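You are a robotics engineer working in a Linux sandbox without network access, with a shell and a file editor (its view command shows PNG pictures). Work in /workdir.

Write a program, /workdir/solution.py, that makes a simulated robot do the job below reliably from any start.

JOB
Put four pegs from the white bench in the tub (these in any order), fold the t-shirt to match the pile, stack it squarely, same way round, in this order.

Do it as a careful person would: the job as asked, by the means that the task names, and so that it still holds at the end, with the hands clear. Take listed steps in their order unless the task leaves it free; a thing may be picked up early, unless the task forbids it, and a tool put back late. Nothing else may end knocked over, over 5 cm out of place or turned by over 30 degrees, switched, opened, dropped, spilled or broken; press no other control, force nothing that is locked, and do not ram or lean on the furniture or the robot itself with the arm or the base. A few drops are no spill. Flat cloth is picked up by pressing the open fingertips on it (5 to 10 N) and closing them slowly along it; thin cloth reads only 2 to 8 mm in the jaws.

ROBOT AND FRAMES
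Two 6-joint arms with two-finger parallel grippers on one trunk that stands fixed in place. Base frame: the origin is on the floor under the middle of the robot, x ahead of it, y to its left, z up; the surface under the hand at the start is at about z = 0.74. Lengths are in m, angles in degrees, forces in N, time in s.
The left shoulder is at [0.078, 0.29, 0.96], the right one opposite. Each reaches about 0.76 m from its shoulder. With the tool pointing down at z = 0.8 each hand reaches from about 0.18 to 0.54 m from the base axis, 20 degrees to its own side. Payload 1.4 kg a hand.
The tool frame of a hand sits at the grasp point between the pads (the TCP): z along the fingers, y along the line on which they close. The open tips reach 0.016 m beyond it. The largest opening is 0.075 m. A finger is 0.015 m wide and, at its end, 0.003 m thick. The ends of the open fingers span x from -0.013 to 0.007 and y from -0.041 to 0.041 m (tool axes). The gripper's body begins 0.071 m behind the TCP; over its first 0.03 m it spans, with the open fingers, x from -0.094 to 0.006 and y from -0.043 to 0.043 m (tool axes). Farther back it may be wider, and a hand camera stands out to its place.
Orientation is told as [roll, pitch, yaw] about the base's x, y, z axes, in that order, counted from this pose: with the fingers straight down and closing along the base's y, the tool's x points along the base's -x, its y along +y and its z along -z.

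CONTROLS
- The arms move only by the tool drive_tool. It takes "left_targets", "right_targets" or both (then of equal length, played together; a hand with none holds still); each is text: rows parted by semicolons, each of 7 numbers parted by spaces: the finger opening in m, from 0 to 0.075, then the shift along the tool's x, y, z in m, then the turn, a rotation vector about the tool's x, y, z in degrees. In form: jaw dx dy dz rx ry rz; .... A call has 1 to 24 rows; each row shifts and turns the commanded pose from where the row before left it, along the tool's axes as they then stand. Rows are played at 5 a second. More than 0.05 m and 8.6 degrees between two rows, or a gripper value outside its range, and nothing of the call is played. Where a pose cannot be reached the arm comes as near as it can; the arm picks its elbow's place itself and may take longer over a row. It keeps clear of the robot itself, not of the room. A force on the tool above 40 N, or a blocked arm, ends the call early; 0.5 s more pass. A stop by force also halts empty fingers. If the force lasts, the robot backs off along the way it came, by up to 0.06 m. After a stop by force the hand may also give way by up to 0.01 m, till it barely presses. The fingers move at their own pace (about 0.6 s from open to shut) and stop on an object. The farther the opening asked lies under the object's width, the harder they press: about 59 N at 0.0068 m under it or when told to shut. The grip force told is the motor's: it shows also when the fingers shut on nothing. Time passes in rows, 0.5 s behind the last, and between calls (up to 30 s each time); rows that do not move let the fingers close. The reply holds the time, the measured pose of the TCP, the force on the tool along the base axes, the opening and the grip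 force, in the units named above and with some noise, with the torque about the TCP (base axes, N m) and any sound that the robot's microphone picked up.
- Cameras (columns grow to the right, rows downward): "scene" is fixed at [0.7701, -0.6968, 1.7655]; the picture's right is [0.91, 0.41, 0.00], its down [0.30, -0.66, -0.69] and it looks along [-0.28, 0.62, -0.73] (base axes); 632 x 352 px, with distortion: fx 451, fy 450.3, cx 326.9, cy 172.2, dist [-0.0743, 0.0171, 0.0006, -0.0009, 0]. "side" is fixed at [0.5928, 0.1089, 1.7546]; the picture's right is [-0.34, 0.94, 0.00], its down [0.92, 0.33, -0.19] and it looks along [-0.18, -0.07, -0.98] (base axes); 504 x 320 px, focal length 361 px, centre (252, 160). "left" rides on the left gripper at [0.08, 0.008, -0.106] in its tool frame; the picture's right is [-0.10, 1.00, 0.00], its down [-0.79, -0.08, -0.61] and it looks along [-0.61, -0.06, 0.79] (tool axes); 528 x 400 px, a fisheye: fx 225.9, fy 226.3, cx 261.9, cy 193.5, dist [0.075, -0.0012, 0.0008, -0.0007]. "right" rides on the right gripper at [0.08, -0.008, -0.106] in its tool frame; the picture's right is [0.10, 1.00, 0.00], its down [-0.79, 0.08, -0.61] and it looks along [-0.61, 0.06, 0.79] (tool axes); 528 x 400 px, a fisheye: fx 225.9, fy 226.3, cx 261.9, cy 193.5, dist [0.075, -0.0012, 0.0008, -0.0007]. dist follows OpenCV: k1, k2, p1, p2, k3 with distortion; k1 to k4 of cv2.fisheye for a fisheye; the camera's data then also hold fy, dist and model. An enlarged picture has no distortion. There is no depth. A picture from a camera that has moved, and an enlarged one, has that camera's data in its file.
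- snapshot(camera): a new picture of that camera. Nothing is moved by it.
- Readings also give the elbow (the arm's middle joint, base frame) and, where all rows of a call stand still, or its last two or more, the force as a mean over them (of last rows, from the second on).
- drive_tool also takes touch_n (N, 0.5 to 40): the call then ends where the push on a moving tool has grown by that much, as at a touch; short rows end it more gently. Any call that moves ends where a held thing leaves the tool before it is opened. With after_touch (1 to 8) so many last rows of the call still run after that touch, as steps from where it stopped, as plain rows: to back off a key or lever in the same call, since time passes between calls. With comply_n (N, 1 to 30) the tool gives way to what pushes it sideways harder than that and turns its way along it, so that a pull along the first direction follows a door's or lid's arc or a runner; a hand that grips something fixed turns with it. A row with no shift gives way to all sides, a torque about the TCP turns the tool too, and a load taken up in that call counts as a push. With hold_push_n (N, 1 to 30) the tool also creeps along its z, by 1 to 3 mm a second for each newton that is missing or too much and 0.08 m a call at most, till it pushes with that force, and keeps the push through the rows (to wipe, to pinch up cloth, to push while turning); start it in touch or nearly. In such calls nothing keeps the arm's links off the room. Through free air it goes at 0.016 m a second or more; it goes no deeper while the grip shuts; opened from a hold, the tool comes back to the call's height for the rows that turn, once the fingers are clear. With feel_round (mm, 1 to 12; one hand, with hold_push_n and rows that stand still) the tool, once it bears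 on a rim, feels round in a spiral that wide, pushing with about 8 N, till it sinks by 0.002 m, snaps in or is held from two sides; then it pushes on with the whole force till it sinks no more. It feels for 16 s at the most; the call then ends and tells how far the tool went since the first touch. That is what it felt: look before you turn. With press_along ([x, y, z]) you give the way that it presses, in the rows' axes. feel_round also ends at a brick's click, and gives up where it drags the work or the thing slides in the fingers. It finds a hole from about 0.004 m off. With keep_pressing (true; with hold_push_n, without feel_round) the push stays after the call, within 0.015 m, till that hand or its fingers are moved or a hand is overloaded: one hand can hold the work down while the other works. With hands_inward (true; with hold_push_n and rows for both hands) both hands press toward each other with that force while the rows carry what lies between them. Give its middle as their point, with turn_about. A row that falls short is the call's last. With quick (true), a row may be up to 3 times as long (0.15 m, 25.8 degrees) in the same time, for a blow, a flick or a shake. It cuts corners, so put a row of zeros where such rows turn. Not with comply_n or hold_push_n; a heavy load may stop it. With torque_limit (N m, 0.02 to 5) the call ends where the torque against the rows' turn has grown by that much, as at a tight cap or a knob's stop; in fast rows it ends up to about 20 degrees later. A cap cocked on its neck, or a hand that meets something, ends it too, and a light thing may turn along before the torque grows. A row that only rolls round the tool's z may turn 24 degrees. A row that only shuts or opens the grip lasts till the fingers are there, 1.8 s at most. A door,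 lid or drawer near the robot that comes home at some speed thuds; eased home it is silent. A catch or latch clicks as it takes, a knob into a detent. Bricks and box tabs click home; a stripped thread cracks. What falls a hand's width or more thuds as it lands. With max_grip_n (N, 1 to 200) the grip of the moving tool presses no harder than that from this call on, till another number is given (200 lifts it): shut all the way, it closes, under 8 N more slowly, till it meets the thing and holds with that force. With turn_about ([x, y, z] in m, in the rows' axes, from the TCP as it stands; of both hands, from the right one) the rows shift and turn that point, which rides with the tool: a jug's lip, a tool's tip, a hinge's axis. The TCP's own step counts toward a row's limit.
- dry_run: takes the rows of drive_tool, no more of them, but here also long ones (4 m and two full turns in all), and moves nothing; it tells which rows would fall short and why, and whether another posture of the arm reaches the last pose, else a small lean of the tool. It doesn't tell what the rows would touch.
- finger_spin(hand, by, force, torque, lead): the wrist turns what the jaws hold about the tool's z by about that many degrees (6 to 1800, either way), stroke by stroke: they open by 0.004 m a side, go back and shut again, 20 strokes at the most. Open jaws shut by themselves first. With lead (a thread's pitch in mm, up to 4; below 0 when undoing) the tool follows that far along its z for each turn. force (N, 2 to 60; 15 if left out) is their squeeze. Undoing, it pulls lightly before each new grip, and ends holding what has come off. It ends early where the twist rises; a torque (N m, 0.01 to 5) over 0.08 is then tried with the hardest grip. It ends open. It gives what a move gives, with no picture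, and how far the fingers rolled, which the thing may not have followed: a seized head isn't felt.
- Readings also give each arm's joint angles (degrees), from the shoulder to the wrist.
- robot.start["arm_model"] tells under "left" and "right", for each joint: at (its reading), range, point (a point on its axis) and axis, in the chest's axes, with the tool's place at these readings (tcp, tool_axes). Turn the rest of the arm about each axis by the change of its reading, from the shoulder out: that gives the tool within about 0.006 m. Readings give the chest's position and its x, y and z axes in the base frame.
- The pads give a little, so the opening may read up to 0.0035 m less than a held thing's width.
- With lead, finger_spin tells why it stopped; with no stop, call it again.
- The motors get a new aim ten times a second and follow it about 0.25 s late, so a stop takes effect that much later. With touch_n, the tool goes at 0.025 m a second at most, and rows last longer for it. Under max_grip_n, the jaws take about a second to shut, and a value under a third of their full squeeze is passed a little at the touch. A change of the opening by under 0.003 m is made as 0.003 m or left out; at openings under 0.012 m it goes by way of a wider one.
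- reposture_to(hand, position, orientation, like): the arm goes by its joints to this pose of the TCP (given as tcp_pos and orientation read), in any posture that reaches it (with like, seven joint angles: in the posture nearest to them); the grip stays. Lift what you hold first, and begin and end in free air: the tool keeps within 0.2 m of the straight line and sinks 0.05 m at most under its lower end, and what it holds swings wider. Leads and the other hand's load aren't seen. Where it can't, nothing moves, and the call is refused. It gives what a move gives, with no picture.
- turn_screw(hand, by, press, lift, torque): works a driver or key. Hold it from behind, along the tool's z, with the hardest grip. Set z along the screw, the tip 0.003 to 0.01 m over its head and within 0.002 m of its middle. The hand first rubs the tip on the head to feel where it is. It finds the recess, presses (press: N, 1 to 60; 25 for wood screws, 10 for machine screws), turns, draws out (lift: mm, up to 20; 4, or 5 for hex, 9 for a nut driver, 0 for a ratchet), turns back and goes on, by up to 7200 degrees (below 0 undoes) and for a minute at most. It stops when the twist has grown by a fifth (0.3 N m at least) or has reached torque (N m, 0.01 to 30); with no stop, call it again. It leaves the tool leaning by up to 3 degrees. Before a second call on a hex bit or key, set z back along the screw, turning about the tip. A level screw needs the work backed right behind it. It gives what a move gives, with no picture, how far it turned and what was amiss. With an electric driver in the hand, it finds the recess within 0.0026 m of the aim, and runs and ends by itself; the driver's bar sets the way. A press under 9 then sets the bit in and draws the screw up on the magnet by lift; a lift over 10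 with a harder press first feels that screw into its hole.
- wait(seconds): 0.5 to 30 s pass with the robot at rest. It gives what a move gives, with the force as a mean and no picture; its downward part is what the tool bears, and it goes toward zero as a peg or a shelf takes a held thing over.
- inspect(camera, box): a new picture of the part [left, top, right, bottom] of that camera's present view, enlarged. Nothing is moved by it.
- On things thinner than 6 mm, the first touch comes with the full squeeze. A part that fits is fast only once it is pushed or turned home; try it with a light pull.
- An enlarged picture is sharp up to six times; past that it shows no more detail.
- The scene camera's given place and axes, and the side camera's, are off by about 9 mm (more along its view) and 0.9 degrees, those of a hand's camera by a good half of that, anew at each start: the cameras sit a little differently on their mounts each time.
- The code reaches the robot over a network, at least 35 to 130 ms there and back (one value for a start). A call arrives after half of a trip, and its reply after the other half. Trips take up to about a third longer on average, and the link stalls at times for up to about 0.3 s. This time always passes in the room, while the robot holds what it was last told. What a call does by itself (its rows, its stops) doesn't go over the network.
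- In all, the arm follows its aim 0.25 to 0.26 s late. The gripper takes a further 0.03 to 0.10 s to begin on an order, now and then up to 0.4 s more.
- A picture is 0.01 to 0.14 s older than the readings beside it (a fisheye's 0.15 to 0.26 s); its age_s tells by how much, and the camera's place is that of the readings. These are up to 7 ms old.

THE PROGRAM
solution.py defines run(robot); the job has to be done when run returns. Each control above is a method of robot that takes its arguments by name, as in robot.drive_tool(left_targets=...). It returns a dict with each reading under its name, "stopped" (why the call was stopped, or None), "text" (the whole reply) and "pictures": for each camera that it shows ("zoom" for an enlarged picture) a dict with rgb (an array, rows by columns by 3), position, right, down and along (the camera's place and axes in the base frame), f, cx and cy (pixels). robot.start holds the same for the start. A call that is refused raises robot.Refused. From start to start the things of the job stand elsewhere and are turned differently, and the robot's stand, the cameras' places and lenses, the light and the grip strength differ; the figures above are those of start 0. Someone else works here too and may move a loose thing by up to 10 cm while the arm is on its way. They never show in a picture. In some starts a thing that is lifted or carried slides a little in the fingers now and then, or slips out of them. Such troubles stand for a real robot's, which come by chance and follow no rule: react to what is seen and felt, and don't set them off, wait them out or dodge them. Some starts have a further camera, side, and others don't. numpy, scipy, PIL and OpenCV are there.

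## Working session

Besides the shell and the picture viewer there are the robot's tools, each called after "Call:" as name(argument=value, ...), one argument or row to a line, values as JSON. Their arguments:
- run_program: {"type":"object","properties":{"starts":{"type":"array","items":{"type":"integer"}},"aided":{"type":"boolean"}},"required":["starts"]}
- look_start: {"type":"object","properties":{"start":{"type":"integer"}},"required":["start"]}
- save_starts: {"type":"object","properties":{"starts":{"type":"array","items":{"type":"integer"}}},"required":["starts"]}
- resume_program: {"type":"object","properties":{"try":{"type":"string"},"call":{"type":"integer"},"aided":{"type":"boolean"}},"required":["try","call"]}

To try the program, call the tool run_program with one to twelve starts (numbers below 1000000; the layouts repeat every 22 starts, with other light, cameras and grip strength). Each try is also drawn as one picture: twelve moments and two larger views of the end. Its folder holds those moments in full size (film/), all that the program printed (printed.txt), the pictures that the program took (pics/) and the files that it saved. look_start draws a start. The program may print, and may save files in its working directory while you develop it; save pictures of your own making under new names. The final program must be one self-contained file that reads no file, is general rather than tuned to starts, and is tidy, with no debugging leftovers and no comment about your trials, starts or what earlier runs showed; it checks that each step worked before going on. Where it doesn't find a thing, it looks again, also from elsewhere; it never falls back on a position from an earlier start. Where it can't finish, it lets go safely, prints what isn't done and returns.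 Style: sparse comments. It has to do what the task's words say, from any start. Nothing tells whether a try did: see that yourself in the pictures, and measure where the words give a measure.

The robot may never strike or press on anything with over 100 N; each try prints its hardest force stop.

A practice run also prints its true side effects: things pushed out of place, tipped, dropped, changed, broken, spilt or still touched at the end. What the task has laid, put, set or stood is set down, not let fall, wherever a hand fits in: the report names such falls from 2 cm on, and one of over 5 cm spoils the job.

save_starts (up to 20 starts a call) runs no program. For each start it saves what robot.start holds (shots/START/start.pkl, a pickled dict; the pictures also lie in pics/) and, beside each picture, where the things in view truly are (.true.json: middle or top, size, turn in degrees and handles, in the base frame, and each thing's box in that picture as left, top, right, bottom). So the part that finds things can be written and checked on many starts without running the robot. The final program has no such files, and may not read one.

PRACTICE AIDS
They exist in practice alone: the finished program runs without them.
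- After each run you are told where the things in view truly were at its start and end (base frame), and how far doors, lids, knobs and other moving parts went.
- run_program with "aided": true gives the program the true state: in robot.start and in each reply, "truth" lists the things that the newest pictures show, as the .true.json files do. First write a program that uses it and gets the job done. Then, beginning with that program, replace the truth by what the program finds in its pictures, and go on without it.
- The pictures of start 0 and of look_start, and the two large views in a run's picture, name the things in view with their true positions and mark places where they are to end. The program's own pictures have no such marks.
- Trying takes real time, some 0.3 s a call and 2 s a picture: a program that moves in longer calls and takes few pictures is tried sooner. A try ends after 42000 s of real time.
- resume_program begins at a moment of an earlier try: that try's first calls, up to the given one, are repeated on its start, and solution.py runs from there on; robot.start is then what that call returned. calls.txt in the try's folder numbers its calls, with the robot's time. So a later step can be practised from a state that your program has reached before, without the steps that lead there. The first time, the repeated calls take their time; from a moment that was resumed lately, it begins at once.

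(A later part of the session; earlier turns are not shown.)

```bash
cd /workdir; cat src/e_bench.py src/f_pegs.py
```

```text
# ---------------------------------------------------------------- what lies on the bench

PEG_HALF = np.array([0.039, 0.009])
TUB_HALF = np.array([0.065, 0.055])
TUB_RIM = BENCH + 0.05
PILE_HALF = np.array([0.118, 0.105])
PILE_TOP = BENCH + 0.041
PRINT_PLACE = -0.04


def distance_to(points, frame, half):
    return norm(np.maximum(abs(frame.local(points)) - half, 0))


class Bench:
    """Where the pegs, the tub, the pile and the shirt were seen last."""

    def __init__(self, body):
        self.body = body
        self.eyes = Eyes(body)
        self.grid = Grid((0.08, -0.86), (0.9, 0.68), 0.003)
        self.edge = Frame((0.16, 0), 0)
        self.sights, self.pegs = [], []
        self.tub = self.pile = self.shirt = None
        self.pile_fit, self.pile_covered = 0.0, False

    def survey(self):
        """Parks the arms and looks at the whole bench with every camera."""
        self.body.park()
        self.sights = self.eyes.overview()
        self.find_things()

    def get_bearings(self):
        """The first survey, with a round of closer looks that calibrates the cameras and the arms."""
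        self.survey()
        marks = at([thing.origin for thing in self.find_pegs() + [self.tub] if thing] or [(0.5, 0)], BENCH)
        closer = []
        for sight in self.sights[-2:]:
            for joints in self.eyes.viewpoints(sight, marks, 6):
                Move(self.body).swing({sight.name: joints, OTHER[sight.name]: PARK}).pause(4).play()
                closer.append(self.eyes.look(sight.name))
        self.survey()
        self.eyes.calibrate(self.sights + closer)
        log("bias", [self.body.arm[h].bias for h in HANDS])  #DEV
        self.find_edge()
        self.pile = None
        self.find_things()
        if self.pile_fit < 0.75 or not self.tub or self.shirt is None:
            self.pile = None
            self.search()

    def look_closer(self, hand, xy, yaw=None, height=0.27):
        """A picture by one hand from above a place, or from as near to it as the arm gets."""
        arm = self.body.arm[hand]
        xy = arm.base + unit(xy - arm.base) * np.clip(0.6 * norm(xy - arm.base) + 0.11, 0.28, 0.55)
        plan = self.body.plan({hand: [Station(at(xy, BENCH + height), arm.bearing(xy) if yaw is None else yaw, SUPPLE)]})
        if not plan:
            raise Failure("the hand cannot get there to look")
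        Move(self.body).begin(plan, 0.02).pause(3).play()
        return self.eyes.look(hand)

    def search(self):
        """Looks over the bench from other places too."""
        self.body.park()
        self.sights = self.eyes.overview()
        for hand in HANDS:
            for x, y in ((0.3, 0.05), (0.6, 0.1), (0.55, 0.36), (0.32, 0.36)):
                with contextlib.suppress(Failure):
                    self.sights.append(self.look_closer(hand, np.array([x, y if hand == "left" else -1.5 * y])))
        self.find_things()

    def near(self, y):
        """The x at which the bench begins."""
        return (self.edge.axes[0] @ self.edge.origin - self.edge.axes[0, 1] * np.asarray(y)) / self.edge.axes[0, 0]

    def find_edge(self):
        floor, white = (footprint(self.sights, colour, self.grid, [BENCH]) > 0.5 for colour in ("floor", "white"))
        points = self.grid.xy[1:-4][floor[:-5] & ~floor[1:-4] & morph(white, cv2.MORPH_OPEN, 5)[5:]]
        points = points[(points[:, 1] > -0.65) & (points[:, 1] < 0.4) & (points[:, 0] < 0.6)]
        best = 50
        for yaw in np.arange(-60, 60.1, 1):
            depth = np.sort(points @ way(yaw))
            support = np.searchsorted(depth, depth + 0.01) - np.arange(len(depth))
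            if len(depth) and support.max() > best:
                best, self.edge = support.max(), Frame(way(yaw) * (depth[support.argmax()] + 0.007), yaw)
        log("edge", self.edge.origin, self.edge.yaw, best)  #DEV

    def find_things(self):
        grid, room = self.grid, self.body.room
        if not self.pile_covered:
            self.find_pile()
        self.shirt = self.find_shirt(self.sights)
        self.tub = self.tub and self.find_tub(Grid(self.tub.origin - 0.12, self.tub.origin + 0.12, 0.003)) or self.find_tub(grid)
        for name in ("tub", "pile", "shirt"):
            room.boxes.pop(name, None)
        if self.tub:
            room.boxes["tub"] = self.tub, TUB_HALF, BENCH, TUB_RIM
            room.wall = max(room.wall, self.tub.origin[1] + 0.075)
        if self.pile:
            room.boxes["pile"] = self.pile, PILE_HALF, BENCH, PILE_TOP + 0.02 * self.pile_covered
        log("seen", [(n, f.origin, round(f.yaw)) for n, f in [("tub", self.tub), ("pile", self.pile)] if f], self.pile_fit)  #DEV

    def find_shirt(self, sights):
        cloth = morph(footprint(sights, "garment", self.grid, [BENCH + 0.009]) > 0.55, cv2.MORPH_OPEN, 1)
        loose = cloth & ~self.grid.within(self.pile, PILE_HALF + 0.025) if self.pile else cloth
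        for blob in self.grid.blobs(loose, 0.008):
            hull = filled(blob, convex=True)
            printed = hull & (footprint(sights, "print", self.grid, [BENCH + 0.012]) > 0.5)
            if self.tub:
                printed &= ~self.grid.within(self.tub, TUB_HALF + 0.03)
            return filled(blob | hull & morph(morph(printed, cv2.MORPH_OPEN, 1), cv2.MORPH_DILATE, 19))
        return None

    def find_pegs(self):
        grid = self.grid
        red = morph(footprint(self.sights, "peg", grid, [BENCH + 0.009]) > 0.4, cv2.MORPH_CLOSE, 1)
        red &= self.edge.local(grid.xy)[..., 0] > -0.03
        if self.tub:
            red &= ~grid.within(self.tub, TUB_HALF - 0.004)
        self.pegs = [self.peg_in(blob) for blob in grid.blobs(red, 0.0005)]
        self.body.room.wall = max([self.body.room.wall] + [peg.origin[1] + 0.075 for peg in self.pegs])
        log("pegs", [(f.origin, round(f.yaw)) for f in self.pegs])  #DEV
        return self.pegs

    def peg_in(self, blob):
        box, (length, width) = box_of(self.grid.xy[blob])
        if length < 0.1 and width < 0.033:
            return box
        return matches(self.grid.outline(blob), outline_of(corners_of(PEG_HALF)), 3)[0].frame

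    def find_tub(self, grid):
        yellow = footprint(self.sights, "tub", grid, [TUB_RIM - 0.025, TUB_RIM]) > 0.55
        for blob in grid.blobs(morph(yellow & (self.edge.local(grid.xy)[..., 0] > -0.03), cv2.MORPH_CLOSE, 3), 0.005):
            box, size = box_of(grid.xy[blob])
            if abs(size - 2 * TUB_HALF).max() < 0.025 and blob.sum() == blob[1:-1, 1:-1].sum():
                return box
        return None

    def fit_pile(self, guess):
        """Moves the pattern of a folded shirt (cloth, print, bare bench around) to where the pictures suit it best."""
        grid = Grid(guess.origin - 0.25, guess.origin + 0.25, 0.005)
        cloth = 2 * footprint(self.sights, "cloth", grid, [PILE_TOP - 0.012], 0.5) - 1
        points = Grid((-0.15, -0.135), (0.151, 0.136), 0.015).xy.reshape(-1, 2)
        beyond, printed = (abs(points) - PILE_HALF).max(1), (abs(points - [PRINT_PLACE, 0]) < [0.058, 0.07]).all(1)
        pattern = np.where(printed, -0.5, np.clip(-beyond / 0.008, -1, 1))
        nudges, frame = np.array(list(itertools.product((0, -1, 1), repeat=3))), guess
        for size in (0.02, 0.014, 0.01, 0.007, 0.004, 0.002):
            frames = [Frame(frame.origin + size * nudge[:2], frame.yaw + 400 * size * nudge[2]) for nudge in nudges]
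            blurred = cv2.GaussianBlur(cloth, (0, 0), 1 + 100 * size)
            frame = frames[np.argmax(grid.sample(blurred, [f.world(points) for f in frames]) @ pattern)]
        return grid.sample(cloth, frame.world(points)) @ pattern / abs(pattern).sum(), frame

    def find_pile(self):
        """Follows the pile from where it was, or finds it by its print; its frame points from the fold to the collar."""
        fits = [self.fit_pile(self.pile)] if self.pile else []
        if all(fit < 0.7 for fit, _ in fits):
            prints = []
            for mark in (mark for sight in self.sights for mark in sight.marks(["print"])):
                if all(norm(mark.frame.origin - other.origin) > 0.05 for other in prints):
                    prints.append(mark.frame)
            guesses = [Frame(f.origin - PRINT_PLACE * way(f.yaw + side), f.yaw + side) for f in prints for side in (90, -90)]
            fits += [self.fit_pile(guess) for guess in guesses
                     if not self.pile or abs(wrap(guess.yaw - self.pile.yaw)) < 60 and norm(guess.origin - self.pile.origin) < 0.16]
        self.pile_fit, frame = max(fits, key=lambda fit: fit[0], default=(0, None))
        if self.pile_fit > 0.5:
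            self.pile = frame

    def is_free(self, points):
        """Whether fingertips can come down on the bench at all of these places."""
        gaps = [distance_to(points, thing, half) - 0.03 for thing, half in ((self.tub, TUB_HALF), (self.pile, PILE_HALF)) if thing]
        return np.min([self.edge.local(points)[:, 0], *gaps]) > 0

    def free_spot(self, wish, radius, pegs, weights=(1, 1)):
        """The clear place within the left arm's easy reach that is nearest to the wish."""
        spots = Grid((0.3, -0.05), (0.56, 0.381), 0.01).xy.reshape(-1, 2)
        gaps = [self.edge.local(spots)[:, 0]] + [distance_to(spots, peg, PEG_HALF) for peg in pegs]
        if self.shirt is not None:
            gaps.append(cKDTree(self.grid.xy[self.shirt][::7]).query(spots)[0])
        if "tub" in self.body.room.boxes:
            gaps.append(distance_to(spots, self.tub, TUB_HALF))
        return spots[np.argmin(norm((spots - wish) * weights) + 50 * np.maximum(radius - np.min(gaps, 0), 0))]

    def tub_has_moved(self, hand):
        """Whether the hand's camera shows bare bench where the tub was seen."""
        grid = Grid(self.tub.origin - 0.1, self.tub.origin + 0.1, 0.004)
        white, clear, tub = self.eyes.look(hand).map(("white", "clear", "tub"), grid, TUB_RIM - 0.015)
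        log("tub moved?", (white * clear * (1 - tub))[grid.within(self.tub, TUB_HALF - 0.008)].mean())  #DEV
        return (white * clear * (1 - tub))[grid.within(self.tub, TUB_HALF - 0.008)].mean() > 0.12
# ---------------------------------------------------------------- pegs and tub

TUB_SIDING = np.array([0.48, 0.38])


def cheapest(plans):
    return min(filter(None, plans), key=lambda plan: plan.cost, default=None)


def priced(plan, extra, limit=np.inf):
    return plan._replace(cost=plan.cost + extra) if plan and plan.cost < limit else None


class Pegs:
    """Puts pegs in the tub, and shifts the tub when it is too far off or in the way."""

    def __init__(self, bench):
        self.bench, self.body = bench, bench.body
        self.stored = self.turns = 0
        self.tub_home = self.tub_yaw = None
        self.doubted = False

    def mind_heap(self):
        if self.bench.shirt is not None:
            box, size = box_of(self.bench.grid.xy[self.bench.shirt])
            self.body.room.boxes["shirt"] = box, np.maximum(size / 2 - 0.035, 0.01), BENCH, BENCH + 0.065

    def transfer(self, hand, peg, spot=None):
        """The best plan for picking a peg up and setting it down level, in the tub or else on a spot of the bench."""
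        out, plans = self.body.arm[hand].bearing, []
        if spot is None:
            (place, height), grips, limit = self.next_berth(), [0], 4
        else:
            place, height = Frame(spot, peg.yaw + out(spot) - out(peg.origin)), BENCH + 0.006
            grips, limit = [0, -0.015, 0.015, -0.027, 0.027], 25
        for grip, flip in itertools.product(grips, (0, 180)):
            here, there = peg.world([grip, 0]), Frame(place.origin, place.yaw + flip).world([grip, 0])
            twist = wrap(place.yaw + flip - peg.yaw - out(there) + out(here))
            yaw = peg.yaw + out(there) - out(here) + twist
            path = [Station(at(here, BENCH + 0.1), peg.yaw), Station(at(here, BENCH + 0.03), peg.yaw, LOOSE, STIFF),
                    Station(at(here, BENCH + 0.004), peg.yaw, (0.14, 0.02, 0.17), RIGID),
                    Station(at(there, BENCH + 0.14), yaw, LOOSE, (0, 0.2, 0.2)),
                    Station(at(there, BENCH + 0.07), yaw, LOOSE, RIGID), Station(at(there, height), yaw, SUPPLE, RIGID)]
            if abs(twist) < 125:
                plans.append(priced(self.body.plan({hand: path}, 0.045), 200 * abs(grip), limit))
        return cheapest(plans)

    def next_berth(self):
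        """Three pegs go side by side on the tub's floor, and further ones across them."""
        tub = self.bench.tub
        if self.stored < 3:
            return Frame(tub.world([(-0.023, 0.023, 0)[self.stored], 0]), tub.yaw + 90), BENCH + 0.014
        return Frame(tub.origin, tub.yaw), BENCH + 0.028

    def relay(self):
        """A spot for a peg that cannot go into the tub at one go."""
        return self.bench.free_spot((0.45, 0.12), 0.085, self.bench.pegs)

    def store_one(self):
        bench, arms = self.bench, self.body.arm
        self.mind_heap()
        if norm(bench.tub.origin - arms["left"].base) > 0.545:
            return self.set_tub_aside()
        self.turns += 1
        peg = bench.pegs[self.turns % len(bench.pegs)]
        hands = sorted(HANDS, key=lambda h: abs(norm(peg.origin - arms[h].base) - 0.35))
        for spot, hand in itertools.product((None, self.relay()), hands):
            if self.transfer(hand, peg, spot):
                return self.move_peg(hand, peg, spot)
        return self.draw_nearer(hands[0], peg)

    def move_peg(self, hand, peg, spot):
        body, plan = self.body, self.transfer(hand, peg, spot)
        Move(body).begin(plan, 0.045).pause(3).play(max_grip_n=200)
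        seen = [m.frame for m in self.bench.eyes.look(hand).marks(["peg"])]
        seen = [f for f in seen if norm(f.origin - peg.origin) < 0.12 and norm(f.origin - self.bench.tub.origin) > 0.06
                and all(norm(f.origin - other.origin) > 0.02 for other in self.bench.pegs if other is not peg)]
        log("peg", hand, peg.origin, plan.cost, [f.origin - peg.origin for f in seen])  #DEV
        if seen:
            peg = min(seen, key=lambda f: norm(f.origin - peg.origin))
            spot = spot if self.transfer(hand, peg, spot) else self.relay()
            plan = self.transfer(hand, peg, spot)
            if not plan:
                return self.draw_nearer(hand, peg)
        Move(body).begin(plan).take(plan, 1, speed=0.17).take(plan, 2, speed=0.05).pause(2).grip([hand], 0, 4).play()
        log("gripped", body.tip(hand), body.width(hand), body.force(hand))  #DEV
        if not 0.008 < body.width(hand) < 0.03:
            raise Failure("the fingers missed the peg")
        Move(body).take(plan, 0).begin(plan, station=3).pause(2).play()
        if spot is None and self.bench.tub_has_moved(hand):
            self.bench.survey()
            if not (self.bench.tub and self.transfer(hand, peg)):
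                spot = peg.origin
            plan = self.transfer(hand, peg, spot) or plan
            Move(body).begin(plan, station=3).play()
        Move(body).take(plan, 4, speed=0.2).take(plan, 5, speed=0.06).play()
        log("lowered", body.tip(hand), body.width(hand), body.force(hand))  #DEV
        if body.width(hand) < 0.006:
            raise Failure("the peg slipped out")
        Move(body).grip([hand], body.width(hand) + 0.012).pause(2).take(plan, 4, speed=0.12).take(plan, 3).play()
        self.stored += spot is None

    def draw_nearer(self, hand, peg):
        """Hooks the shut fingertips behind a peg that is too far off to grip, and draws it in."""
        out = self.body.arm[hand].bearing(peg.origin)
        along, across = peg.axes * np.sign(peg.axes @ way(out))[:, None]
        pull = -unit(across + 1.5 * way(out))
        for back, beyond in ((0.004, 0.028), (0.014, 0.024), (0.024, 0.022), (0.03, 0.016)):
            spot = peg.origin - back * along + beyond * across
            steps = ((0, 0.07), (0, 0.03), (0, 0.001), (0.085, 0.001), (0.075, 0.08))
            plan = cheapest(priced(self.body.plan({hand: [Station(at(spot + far * pull, BENCH + up), out + spin, SUPPLE, STIFF)
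                                                          for far, up in steps]}, 0.004), 0, 45) for spin in (-25, 0, 25))
            if plan:
                log("hook", peg.origin, back, plan.cost, plan.poses[hand][2][1][2])  #DEV
                return Move(self.body).begin(plan, 0.004).take(plan, 1, speed=0.12).take(plan, 2, speed=0.04).pause(1) \
                    .take(plan, 3, speed=0.05).pause(1).take(plan, 4).play()
        raise Failure("a peg is out of reach")

    def tub_in_the_way(self):
        return self.bench.tub.world(corners_of(TUB_HALF - 0.008))[:, 1].min() < 0.315

    def set_tub_aside(self):
        self.body.room.boxes.pop("tub", None)
        spot = self.bench.free_spot(TUB_SIDING, 0.12 if self.bench.pegs else 0.085, self.bench.pegs, (1, 3))
        halfway = self.bench.free_spot((0.5, 0.2), 0.12, self.bench.pegs)
        self.move_tub([Frame(spot, yaw) for yaw in (0, 180)], [Frame(spot, yaw) for yaw in (90, 270)],
                      [Frame(halfway, yaw) for yaw in range(0, 360, 90)])

    def tub_is_home(self):
        tub, home = self.bench.tub, self.tub_home
        return not home or tub and norm(tub.origin - home.origin) < 0.034 and abs(wrap(tub.yaw - home.yaw, 90)) < 20

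    def return_tub(self):
        home = self.tub_home
        inward = unit(self.body.arm["left"].base - home.origin)
        self.move_tub([home], [Frame(home.origin + 0.015 * inward, home.yaw + spin) for spin in (0, -10, 10)],
                      [Frame(home.origin + 0.15 * inward, home.yaw)])

    def tub_routes(self, tub, goals):
        """Plans, each with its goal, for carrying the tub by one of its walls."""
        lift = 0.03 if self.bench.pegs else 0.013
        for goal, side, along in itertools.product(goals, range(4), (0, -0.022, 0.022)):
            wall = Frame((0, 0), 90 * side).world([TUB_HALF[side % 2] - 0.003, along])
            spin, yaw = wrap(goal.yaw - tub.yaw), tub.yaw + 90 * side + 90
            path = []
            for share, up in ((0, 0.09), (0, 0.036), (0, 0), (0, lift), (0.5, lift), (1, lift), (1, -0.002), (1, 0.08)):
                frame = Frame(tub.origin + share * (goal.origin - tub.origin), tub.yaw + share * spin)
                path.append(Station(at(frame.world(wall), TUB_RIM - 0.021 + up), yaw + share * spin,
                                    LOOSE if up else (0.4, 0.04, 0.6), RIGID if 1 < len(path) < 7 else STIFF))
            plan = abs(spin) < 100 and priced(self.body.plan({"left": path}, 0.04), 150 * abs(along) + abs(spin) / 30, 40)
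            if plan:
                yield plan, goal

    def move_tub(self, *choices):
        """Carries the tub to a goal of the first choice that the arm can serve."""
        body, tub, hand = self.body, self.bench.tub, "left"
        if self.tub_home:
            tub = Frame(tub.origin, self.tub_yaw + wrap(tub.yaw - self.tub_yaw, 90))
        body.room.boxes.pop("tub", None)
        routes = next(filter(None, (list(self.tub_routes(tub, goals)) for goals in choices)), None)
        body.room.boxes["tub"] = tub, TUB_HALF, BENCH, TUB_RIM
        if not routes:
            raise Failure("the tub cannot be reached")
        plan, goal = min(routes, key=lambda route: route[0].cost)
        log("tub plan", plan.cost, goal.origin, goal.yaw, plan.poses[hand][2][1][:, 2])  #DEV
        Move(body).begin(plan, 0.04).pause(2).play()
        self.doubted = not self.doubted and self.bench.tub_has_moved(hand)
        if self.doubted:
            raise Failure("the tub has moved")
        Move(body).take(plan, 1, speed=0.15).take(plan, 2, speed=0.05).pause(1).grip([hand], 0, 4).pause(2).play(max_grip_n=30)
        log("tub gripped", body.tip(hand), body.width(hand), body.force(hand))  #DEV
        if body.width(hand) < 0.001:
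            raise Failure("the fingers missed the tub's wall")
        self.tub_home, self.tub_yaw = self.tub_home or tub, tub.yaw + wrap(goal.yaw - tub.yaw) / 2
        Move(body).take(plan, 3, speed=0.06).take(plan, 4, 5, speed=0.13).pause(1).take(plan, 6, speed=0.04).pause(1).play()
        self.tub_yaw = goal.yaw
        Move(body).grip([hand], 0.025).pause(2).take(plan, 7, speed=0.12).play(max_grip_n=200)
```

```bash
cd /workdir; cat src/d_see.py
```

```text
# ---------------------------------------------------------------- seeing

COLOURS = {
    "cloth": lambda r, g, b: (g > 1.3 * r + 0.015) & (b > 1.2 * r) & (g > 0.78 * b),
    "red": lambda r, g, b: (r > 1.55 * g + 0.03) & (r > 1.5 * b) & (g - b < 0.33 * (r - g)),
    "yellow": lambda r, g, b: (b < 0.58 * g - 0.012) & (g > 0.62 * r) & (r > 0.95 * g),
    "ochre": lambda r, g, b: (b < 0.8 * g - 0.012) & (r > 0.92 * g) & (r < 1.3 * g) & (g > 0.35),
    "floor": lambda r, g, b: (r > 1.2 * g + 0.01) & (g > 1.12 * b),
    "white": lambda r, g, b: (g > 0.4) & (r < 1.2 * g) & (g < 1.15 * r) & (g < 1.3 * b) & (b < 1.2 * g),
}
MARK_HEIGHT = {"peg": BENCH + 0.008, "tub": BENCH + 0.028, "print": BENCH + 0.04}

Mark = namedtuple("Mark", "kind frame ray")
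Outline = namedtuple("Outline", "points normals")
Match = namedtuple("Match", "score frame found")


class Grid:
    """A metric raster over a part of the bench."""

    def __init__(self, low, high, step):
        self.low, self.step = np.array(low, float), step
        self.xy = np.dstack(np.meshgrid(*(np.arange(a, b, step) for a, b in zip(low, high)), indexing="ij"))

    def sample(self, image, points):
        cells = np.moveaxis((np.asarray(points) - self.low) / self.step, -1, 0)
        return ndimage.map_coordinates(image.astype(np.float32), cells.reshape(2, -1), order=1).reshape(cells.shape[1:])

    def within(self, frame, half):
        return (abs(frame.local(self.xy)) < half).all(-1)

    def blobs(self, mask, least):
        """The connected parts of a mask that have at least this area, the largest first."""
        _, labels, stats, _ = cv2.connectedComponentsWithStats(mask.astype(np.uint8))
        areas = stats[:, cv2.CC_STAT_AREA] * self.step ** 2
        return [labels == k for k in np.argsort(-areas) if k and areas[k] >= least]

    def outline(self, mask):
        rings = cv2.findContours(mask.astype(np.uint8), cv2.RETR_EXTERNAL, cv2.CHAIN_APPROX_NONE)[0]
        ring = self.low + max(rings, key=len)[:, 0, ::-1] * self.step
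        points, normals = outline_of(ndimage.gaussian_filter1d(ring, 1, axis=0, mode="wrap"))
        return Outline(points + normals * self.step / 2, normals)


def morph(mask, operation, cells):
    disc = cv2.getStructuringElement(cv2.MORPH_ELLIPSE, (2 * cells + 1,) * 2)
    return cv2.morphologyEx(mask.astype(np.uint8), operation, disc) > 0


def filled(mask, convex=False):
    solid = np.zeros(mask.shape, np.uint8)
    for ring in cv2.findContours(mask.astype(np.uint8), cv2.RETR_EXTERNAL, cv2.CHAIN_APPROX_SIMPLE)[0]:
        cv2.fillPoly(solid, [cv2.convexHull(ring) if convex else ring], 1)
    return solid > 0


def box_of(points):
    """The least rectangle round the points: a frame along its length, and its size."""
    centre, size, angle = cv2.minAreaRect(np.float32(points))
    return Frame(centre, angle + 90 * (size[0] < size[1])), np.sort(size)[::-1]


def corners_of(half):
    return np.array([[1, 1], [-1, 1], [-1, -1], [1, -1]]) * half


def outline_of(polygon):
    """Points a centimetre apart along a closed line, anticlockwise, with outward normals."""
    ring = np.vstack([polygon, polygon[:1]])
    if cv2.contourArea(np.float32(ring), True) < 0:
        ring = ring[::-1]
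    along = np.r_[0, np.cumsum(norm(np.diff(ring, axis=0)))]
    marks = np.linspace(0, along[-1], max(int(along[-1] / 0.01), 4), endpoint=False)
    points = np.c_[np.interp(marks, along, ring[:, 0]), np.interp(marks, along, ring[:, 1])]
    return Outline(points, way(heading(np.roll(points, -1, 0) - np.roll(points, 1, 0)) - 90))


def settle(outline, shape, frame):
    """Slides a shape onto those stretches of an outline that nearly agree with it."""
    tree = cKDTree(np.c_[shape.points, 0.02 * shape.normals])
    for reach in (0.03, 0.022, 0.016, 0.014, 0.014):
        points = frame.local(outline.points)
        gap, near = tree.query(np.c_[points, 0.02 * outline.normals @ frame.axes.T])
        normals, weight = shape.normals[near], np.maximum(1 - (gap / reach) ** 2, 0)
        slope = np.c_[normals, points[:, 0] * normals[:, 1] - points[:, 1] * normals[:, 0]] * weight[:, None]
        miss = ((points - shape.points[near]) * normals).sum(1)
        step = np.linalg.solve(slope.T @ slope + np.diag([0.3, 0.3, 0.01]), slope.T @ (miss * weight))
        frame = Frame(frame.world(step[:2]), frame.yaw + np.degrees(step[2]))
    ring = np.float32(shape.points)
    beyond = sum(cv2.pointPolygonTest(ring, point, True) < -0.018 for point in points.tolist())
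    seen = cKDTree(np.c_[points, 0.02 * outline.normals @ frame.axes.T]).query(tree.data)[0] < 0.017
    return Match(0.01 * (np.maximum(1 - (gap / 0.02) ** 2, 0).sum() - 0.5 * beyond), frame, seen)


def matches(outline, shape, count=8):
    """The best ways to lay a shape on an outline, by letting edges of like direction vote."""
    centre, middle = outline.points.mean(0), shape.points.mean(0)
    turns = np.round((heading(outline.normals)[:, None] - heading(shape.normals)) / 4).astype(int)
    turns = (turns[..., None] + np.arange(-2, 3)) % 90
    turned = np.array([Frame((0, 0), 4 * k).world(shape.points - middle) for k in range(90)])
    cells = (outline.points - centre)[:, None, None] - turned[turns, np.arange(len(shape.points))[:, None]]
    cells = np.round(cells / 0.01).astype(int) + 32
    keep = ((cells >= 0) & (cells < 64)).all(-1)
    votes = np.bincount((turns * 4096 + cells[..., 0] * 64 + cells[..., 1])[keep], minlength=90 * 4096)
    votes = cv2.blur(votes.reshape(-1, 64).astype(np.float32), (3, 3)).reshape(90, 64, 64)
    found = []
    for _ in range(count):
        k, i, j = np.unravel_index(votes.argmax(), votes.shape)
        votes[np.arange(k - 3, k + 4) % 90, max(i - 5, 0):i + 6, max(j - 5, 0):j + 6] = 0
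        guess = Frame(centre + 0.01 * np.array([i - 32, j - 32]), 4 * k)
        found.append(settle(outline, shape, Frame(guess.world(-middle), guess.yaw)))
    return sorted(found, key=lambda match: -match.score)


class Sight(View):
    """A picture together with the arms' posture, sorted into colours."""

    def __init__(self, picture, name, body):
        super().__init__(picture, name)
        self.joints, self.jaws = {h: body.joints(h) for h in HANDS}, {h: body.width(h) for h in HANDS}
        pos, axes = body.reading(name) if name in HANDS else (np.zeros(3), np.eye(3))
        self.mount = axes.T @ (self.pos - pos), axes.T @ self.axes
        self.seat = name, name in HANDS and abs(self.joints[name] - PARK).max() < 4
        self.masks = {}
        patch = self.project(at(Grid((0.3, -0.65), (0.8, 0.4), 0.02).xy, BENCH))
        patch = self.rgb[tuple(patch[self.inside(patch)].astype(int).T[::-1])]
        patch = patch if len(patch) > 20 else self.rgb[::8, ::8].reshape(-1, 3)
        white = np.median(patch[patch.min(1) >= np.percentile(patch.min(1), 80)], 0)
        self.colour = np.moveaxis(self.rgb / np.float32(np.maximum(white, 1)), -1, 0)
        self.masks["clear"] = self.unhidden(body)

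    def unhidden(self, body):
        """Where neither an arm nor the trunk is in the way."""
        clear = np.ones(self.rgb.shape[:2], np.float32)
        ring = way(np.arange(0, 360, 30))
        edge = outline_of(corners_of(TRUNK_HALF)).points
        shapes = [np.vstack([at(edge, TRUNK_TOP), at(edge, TRUNK_TOP - 0.04)])]
        for hand in HANDS:
            balls = body.arm[hand].balls(self.joints[hand], self.jaws[hand])
            if hand == self.name:
                pos, axes = body.reading(hand)
                side = np.array([[0.005, 0.022], [0.034, -0.05], [0.022, -0.1], [0, -0.15]]) + [self.jaws[hand] / 2, 0]
                edge = outline_of(np.vstack([side, side[::-1] * [-1, 1]])).points
                shapes.append(pos + 0.006 * axes[:, 0] + edge @ axes[:, 1:].T)
                balls = balls[:9]
            for ball in balls:
                ray = unit(ball[:3] - self.pos)
                across = unit(np.cross(ray, [0.6, 0.8, 0.01]))
                shapes.append(ball[:3] + (ball[3] + 0.015) * ring @ [across, np.cross(ray, across)])
        for pixels in map(self.project, shapes):
            pixels = pixels[pixels[:, 0] > -9e3]
            if len(pixels) > 2:
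                cv2.fillConvexPoly(clear, cv2.convexHull(np.int32(pixels)), 0)
        return clear

    def mask(self, colour):
        if colour not in self.masks:
            if colour == "garment":
                mask = filled(morph(self.mask("cloth"), cv2.MORPH_CLOSE, 1))
            elif colour == "tub":
                mask = filled(morph(self.mask("yellow"), cv2.MORPH_CLOSE, 2), convex=True)
            elif colour == "print":
                mask = self.mask("ochre") * filled(morph(self.mask("cloth"), cv2.MORPH_CLOSE, 2), convex=True)
            elif colour == "peg":
                mask = self.mask("red") > self.mask("tub")
            else:
                mask = COLOURS[colour](*self.colour)
            self.masks[colour] = mask.astype(np.float32)
        return self.masks[colour]

    def map(self, colours, grid, z):
        """These masks as they fall on the grid at height z."""
        pixels = self.project(at(grid.xy, z)).astype(np.float32)
        return [cv2.remap(self.mask(colour), pixels, None, cv2.INTER_LINEAR) for colour in colours]

    def marks(self, kinds=tuple(MARK_HEIGHT)):
        """The pegs, the tub and the yellow of a shirt's print, where they are wholly in view."""
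        found = []
        for kind in kinds:
            mask = morph(self.mask(kind), cv2.MORPH_CLOSE, 2).astype(np.uint8)
            for ring in cv2.findContours(mask, cv2.RETR_EXTERNAL, cv2.CHAIN_APPROX_NONE)[0]:
                ring = ring[:, 0]
                if len(ring) < 14 or not self.inside(ring, 2).all() or not self.mask("clear")[tuple(ring.T[::-1])].all():
                    continue
                hull = self.ground(cv2.convexHull(ring)[:, 0], MARK_HEIGHT[kind])
                box, (length, width) = box_of(hull)
                fits = {"peg": 0.05 < length < 0.115 and 0.007 < width < 0.048,
                        "tub": 0.11 < length < 0.22 and 0.085 < width < 0.19,
                        "print": 0.09 < length < 0.18 and 0.018 < width < 0.06}[kind]
                if fits and 0.1 < box.origin[0] < 0.9 and abs(box.origin[1]) < 0.8 \
                        and self.local_rays(ring)[:, 2].min() > 0.52:
                    mass = cv2.moments(np.float32(hull * 1000))
                    centre = np.array([mass["m10"], mass["m01"]]) / mass["m00"] / 1000
                    yaw = heading([mass["mu20"] - mass["mu02"], 2 * mass["mu11"]]) / 2
                    found.append(Mark(kind, Frame(centre, yaw), unit(at(centre, MARK_HEIGHT[kind]) - self.pos) @ self.axes))
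        return found


def footprint(sights, colour, grid, heights, unseen=0.0):
    """How surely each cell has the colour at all these heights; steep views count the most."""
    total, weights = unseen * 1e-6, 1e-6
    for sight in sights:
        shown, clear = np.min([sight.map((colour, "clear"), grid, z) for z in heights], 0)
        slant = ((grid.xy - sight.pos[:2]) ** 2).sum(-1) / (sight.pos[2] - BENCH) ** 2
        weight = (clear > 0.99) / (0.15 + slant)
        total, weights = total + shown * weight, weights + weight
    return total / weights


class Eyes:
    """Takes pictures, and works out from shared marks where the cameras and the hands truly are."""

    def __init__(self, body):
        self.body = body
        self.cameras = [name for name in ("side", "scene") + HANDS if name in body.now["pictures"]]
        self.errors = {}

    def camera_pose(self, name, joints, mount, error):
        pos, axes = self.body.arm[name].forward(joints) if name in HANDS else (np.zeros(3), np.eye(3))
        return pos + axes @ (mount[0] + error[3:]), axes @ mount[1] @ turn(error[:3])

    def correct(self, sight):
        error = self.errors.get(sight.seat, np.zeros(6))
        sight.pos, sight.axes = self.camera_pose(sight.name, sight.joints.get(sight.name), sight.mount, error)
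        return sight

    def look(self, name):
        reply = self.body.robot.snapshot(camera=name)
        self.body.now = {**self.body.now, **reply}
        keep(name, self.body.now)  #DEV
        return self.correct(Sight(reply["pictures"][name], name, self.body))

    def overview(self):
        return [self.look(name) for name in self.cameras]

    def viewpoints(self, sight, marks, count):
        """Unlike working postures of one arm from which its camera sees many of the marks."""
        hand, arm, dice = sight.name, self.body.arm[sight.name], np.random.default_rng(0)
        pos = dice.uniform([0.25, -0.2, 0.88], [0.65, 0.35, 1.1], (1500, 3)) * [1, SIGN[hand], 1]
        out = arm.bearing(pos)
        axes = facing(out + dice.uniform(-100, 100, 1500), dice.uniform(0, 55, 1500), out + dice.normal(0, 25, 1500))
        joints, room = arm.solve(pos, axes)
        clear = np.minimum(*self.body.gaps({hand: joints}, dict.fromkeys(HANDS, OPEN))[hand]).min(1)
        joints = joints[(room.min(1) > 8) & (clear > 0.045)]
        pos, axes = self.camera_pose(hand, joints, sight.mount, np.zeros(6))
        lines = (marks - pos[:, None]) @ axes
        x, y, z = np.moveaxis(unit(lines), -1, 0)
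        worth = (((z > 0.66) & (y > -0.62) & (y < 0.5 * abs(x) - 0.28)) / np.sqrt(norm(lines))).sum(1) + 0.01
        chosen, novelty = [], np.full(len(joints), 90.0)
        for _ in range(count):
            chosen.append(joints[np.argmax(worth * novelty ** 2)])
            novelty = np.minimum(novelty, norm(joints - chosen[-1]))
        return sorted(chosen, key=lambda q: -q[5])

    def pair_marks(self, sights, reach):
        """Tells which marks in these pictures are the same thing."""
        things, sightings = [], []
        for sight in sights:
            marks = sight.marks()
            shifts = [xy - m.frame.origin for m in marks for kind, xy in things if kind == m.kind]
            shifts = np.array([shift for shift in shifts if norm(shift) < reach] or [np.zeros(2)])
            agreement = np.maximum(0.035 - norm(shifts[:, None] - shifts), 0).sum(1)
            shift = shifts[np.argmax(agreement - 0.1 * norm(shifts))]
            for mark in marks:
                gaps = [norm(xy - mark.frame.origin - shift) + (kind != mark.kind) for kind, xy in things]
                number = int(np.argmin(gaps + [0.045]))
                if number == len(things):
                    things.append((mark.kind, mark.frame.origin + shift))
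                sightings.append((sight, number, mark.ray))
        return things, sightings

    def calibrate(self, sights):
        """Fits the joints' offsets, the cameras' seats and the marks' places to all sightings at once."""
        for reach in (0.1, 0.02):
            things, sightings = self.pair_marks(sights, reach)
            if len(sightings) < len(things) + 6:
                raise Failure("too few things are in view to calibrate on")
            groups = {}
            for sight, number, ray in sightings:
                groups.setdefault(sight.seat, []).append((sight, sight.joints.get(sight.name, 0), number, ray))
            groups = {seat: [np.array(column) for column in zip(*rows)] for seat, rows in groups.items()}
            places = np.array([at(xy, MARK_HEIGHT[kind]) for kind, xy in things])
            spread = np.concatenate([[1.0, 1.4, 1.6, 2.1, 1.4, 2.1] * 2]
                                    + [np.repeat([0.4, 0.003] if name in HANDS else [0.55, 0.007], 3) for name, _ in groups]
                                    + [[0.05, 0.05, 0.001 if kind == "peg" else 0.004] for kind, _ in things])

            def misfit(x):
                bias, errors, shifts = np.split(x * spread, [12, 12 + 6 * len(groups)])
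                self.errors = dict(zip(groups, errors.reshape(-1, 6)))
                for hand, offsets in zip(HANDS, bias.reshape(2, 6)):
                    self.body.arm[hand].bias = offsets
                parts = [x]
                for seat, (seen_in, joints, numbers, rays) in groups.items():
                    pos, axes = self.camera_pose(seat[0], joints, seen_in[0].mount, self.errors[seat])
                    lines = (places + shifts.reshape(-1, 3))[numbers] - pos
                    blur = np.array([0.001 if things[k][0] == "peg" else 0.003 for k in numbers])
                    miss = (unit(lines) - apply(axes, rays)) / np.hypot(0.002, blur / norm(lines))[:, None]
                    parts.append((miss / (1 + (miss ** 2).sum(1, keepdims=True) / 9) ** 0.35).ravel())
                return np.concatenate(parts)

            misfit(optimize.least_squares(misfit, np.zeros(len(spread)), max_nfev=60).x)
            for sight in sights:
                self.correct(sight)
```

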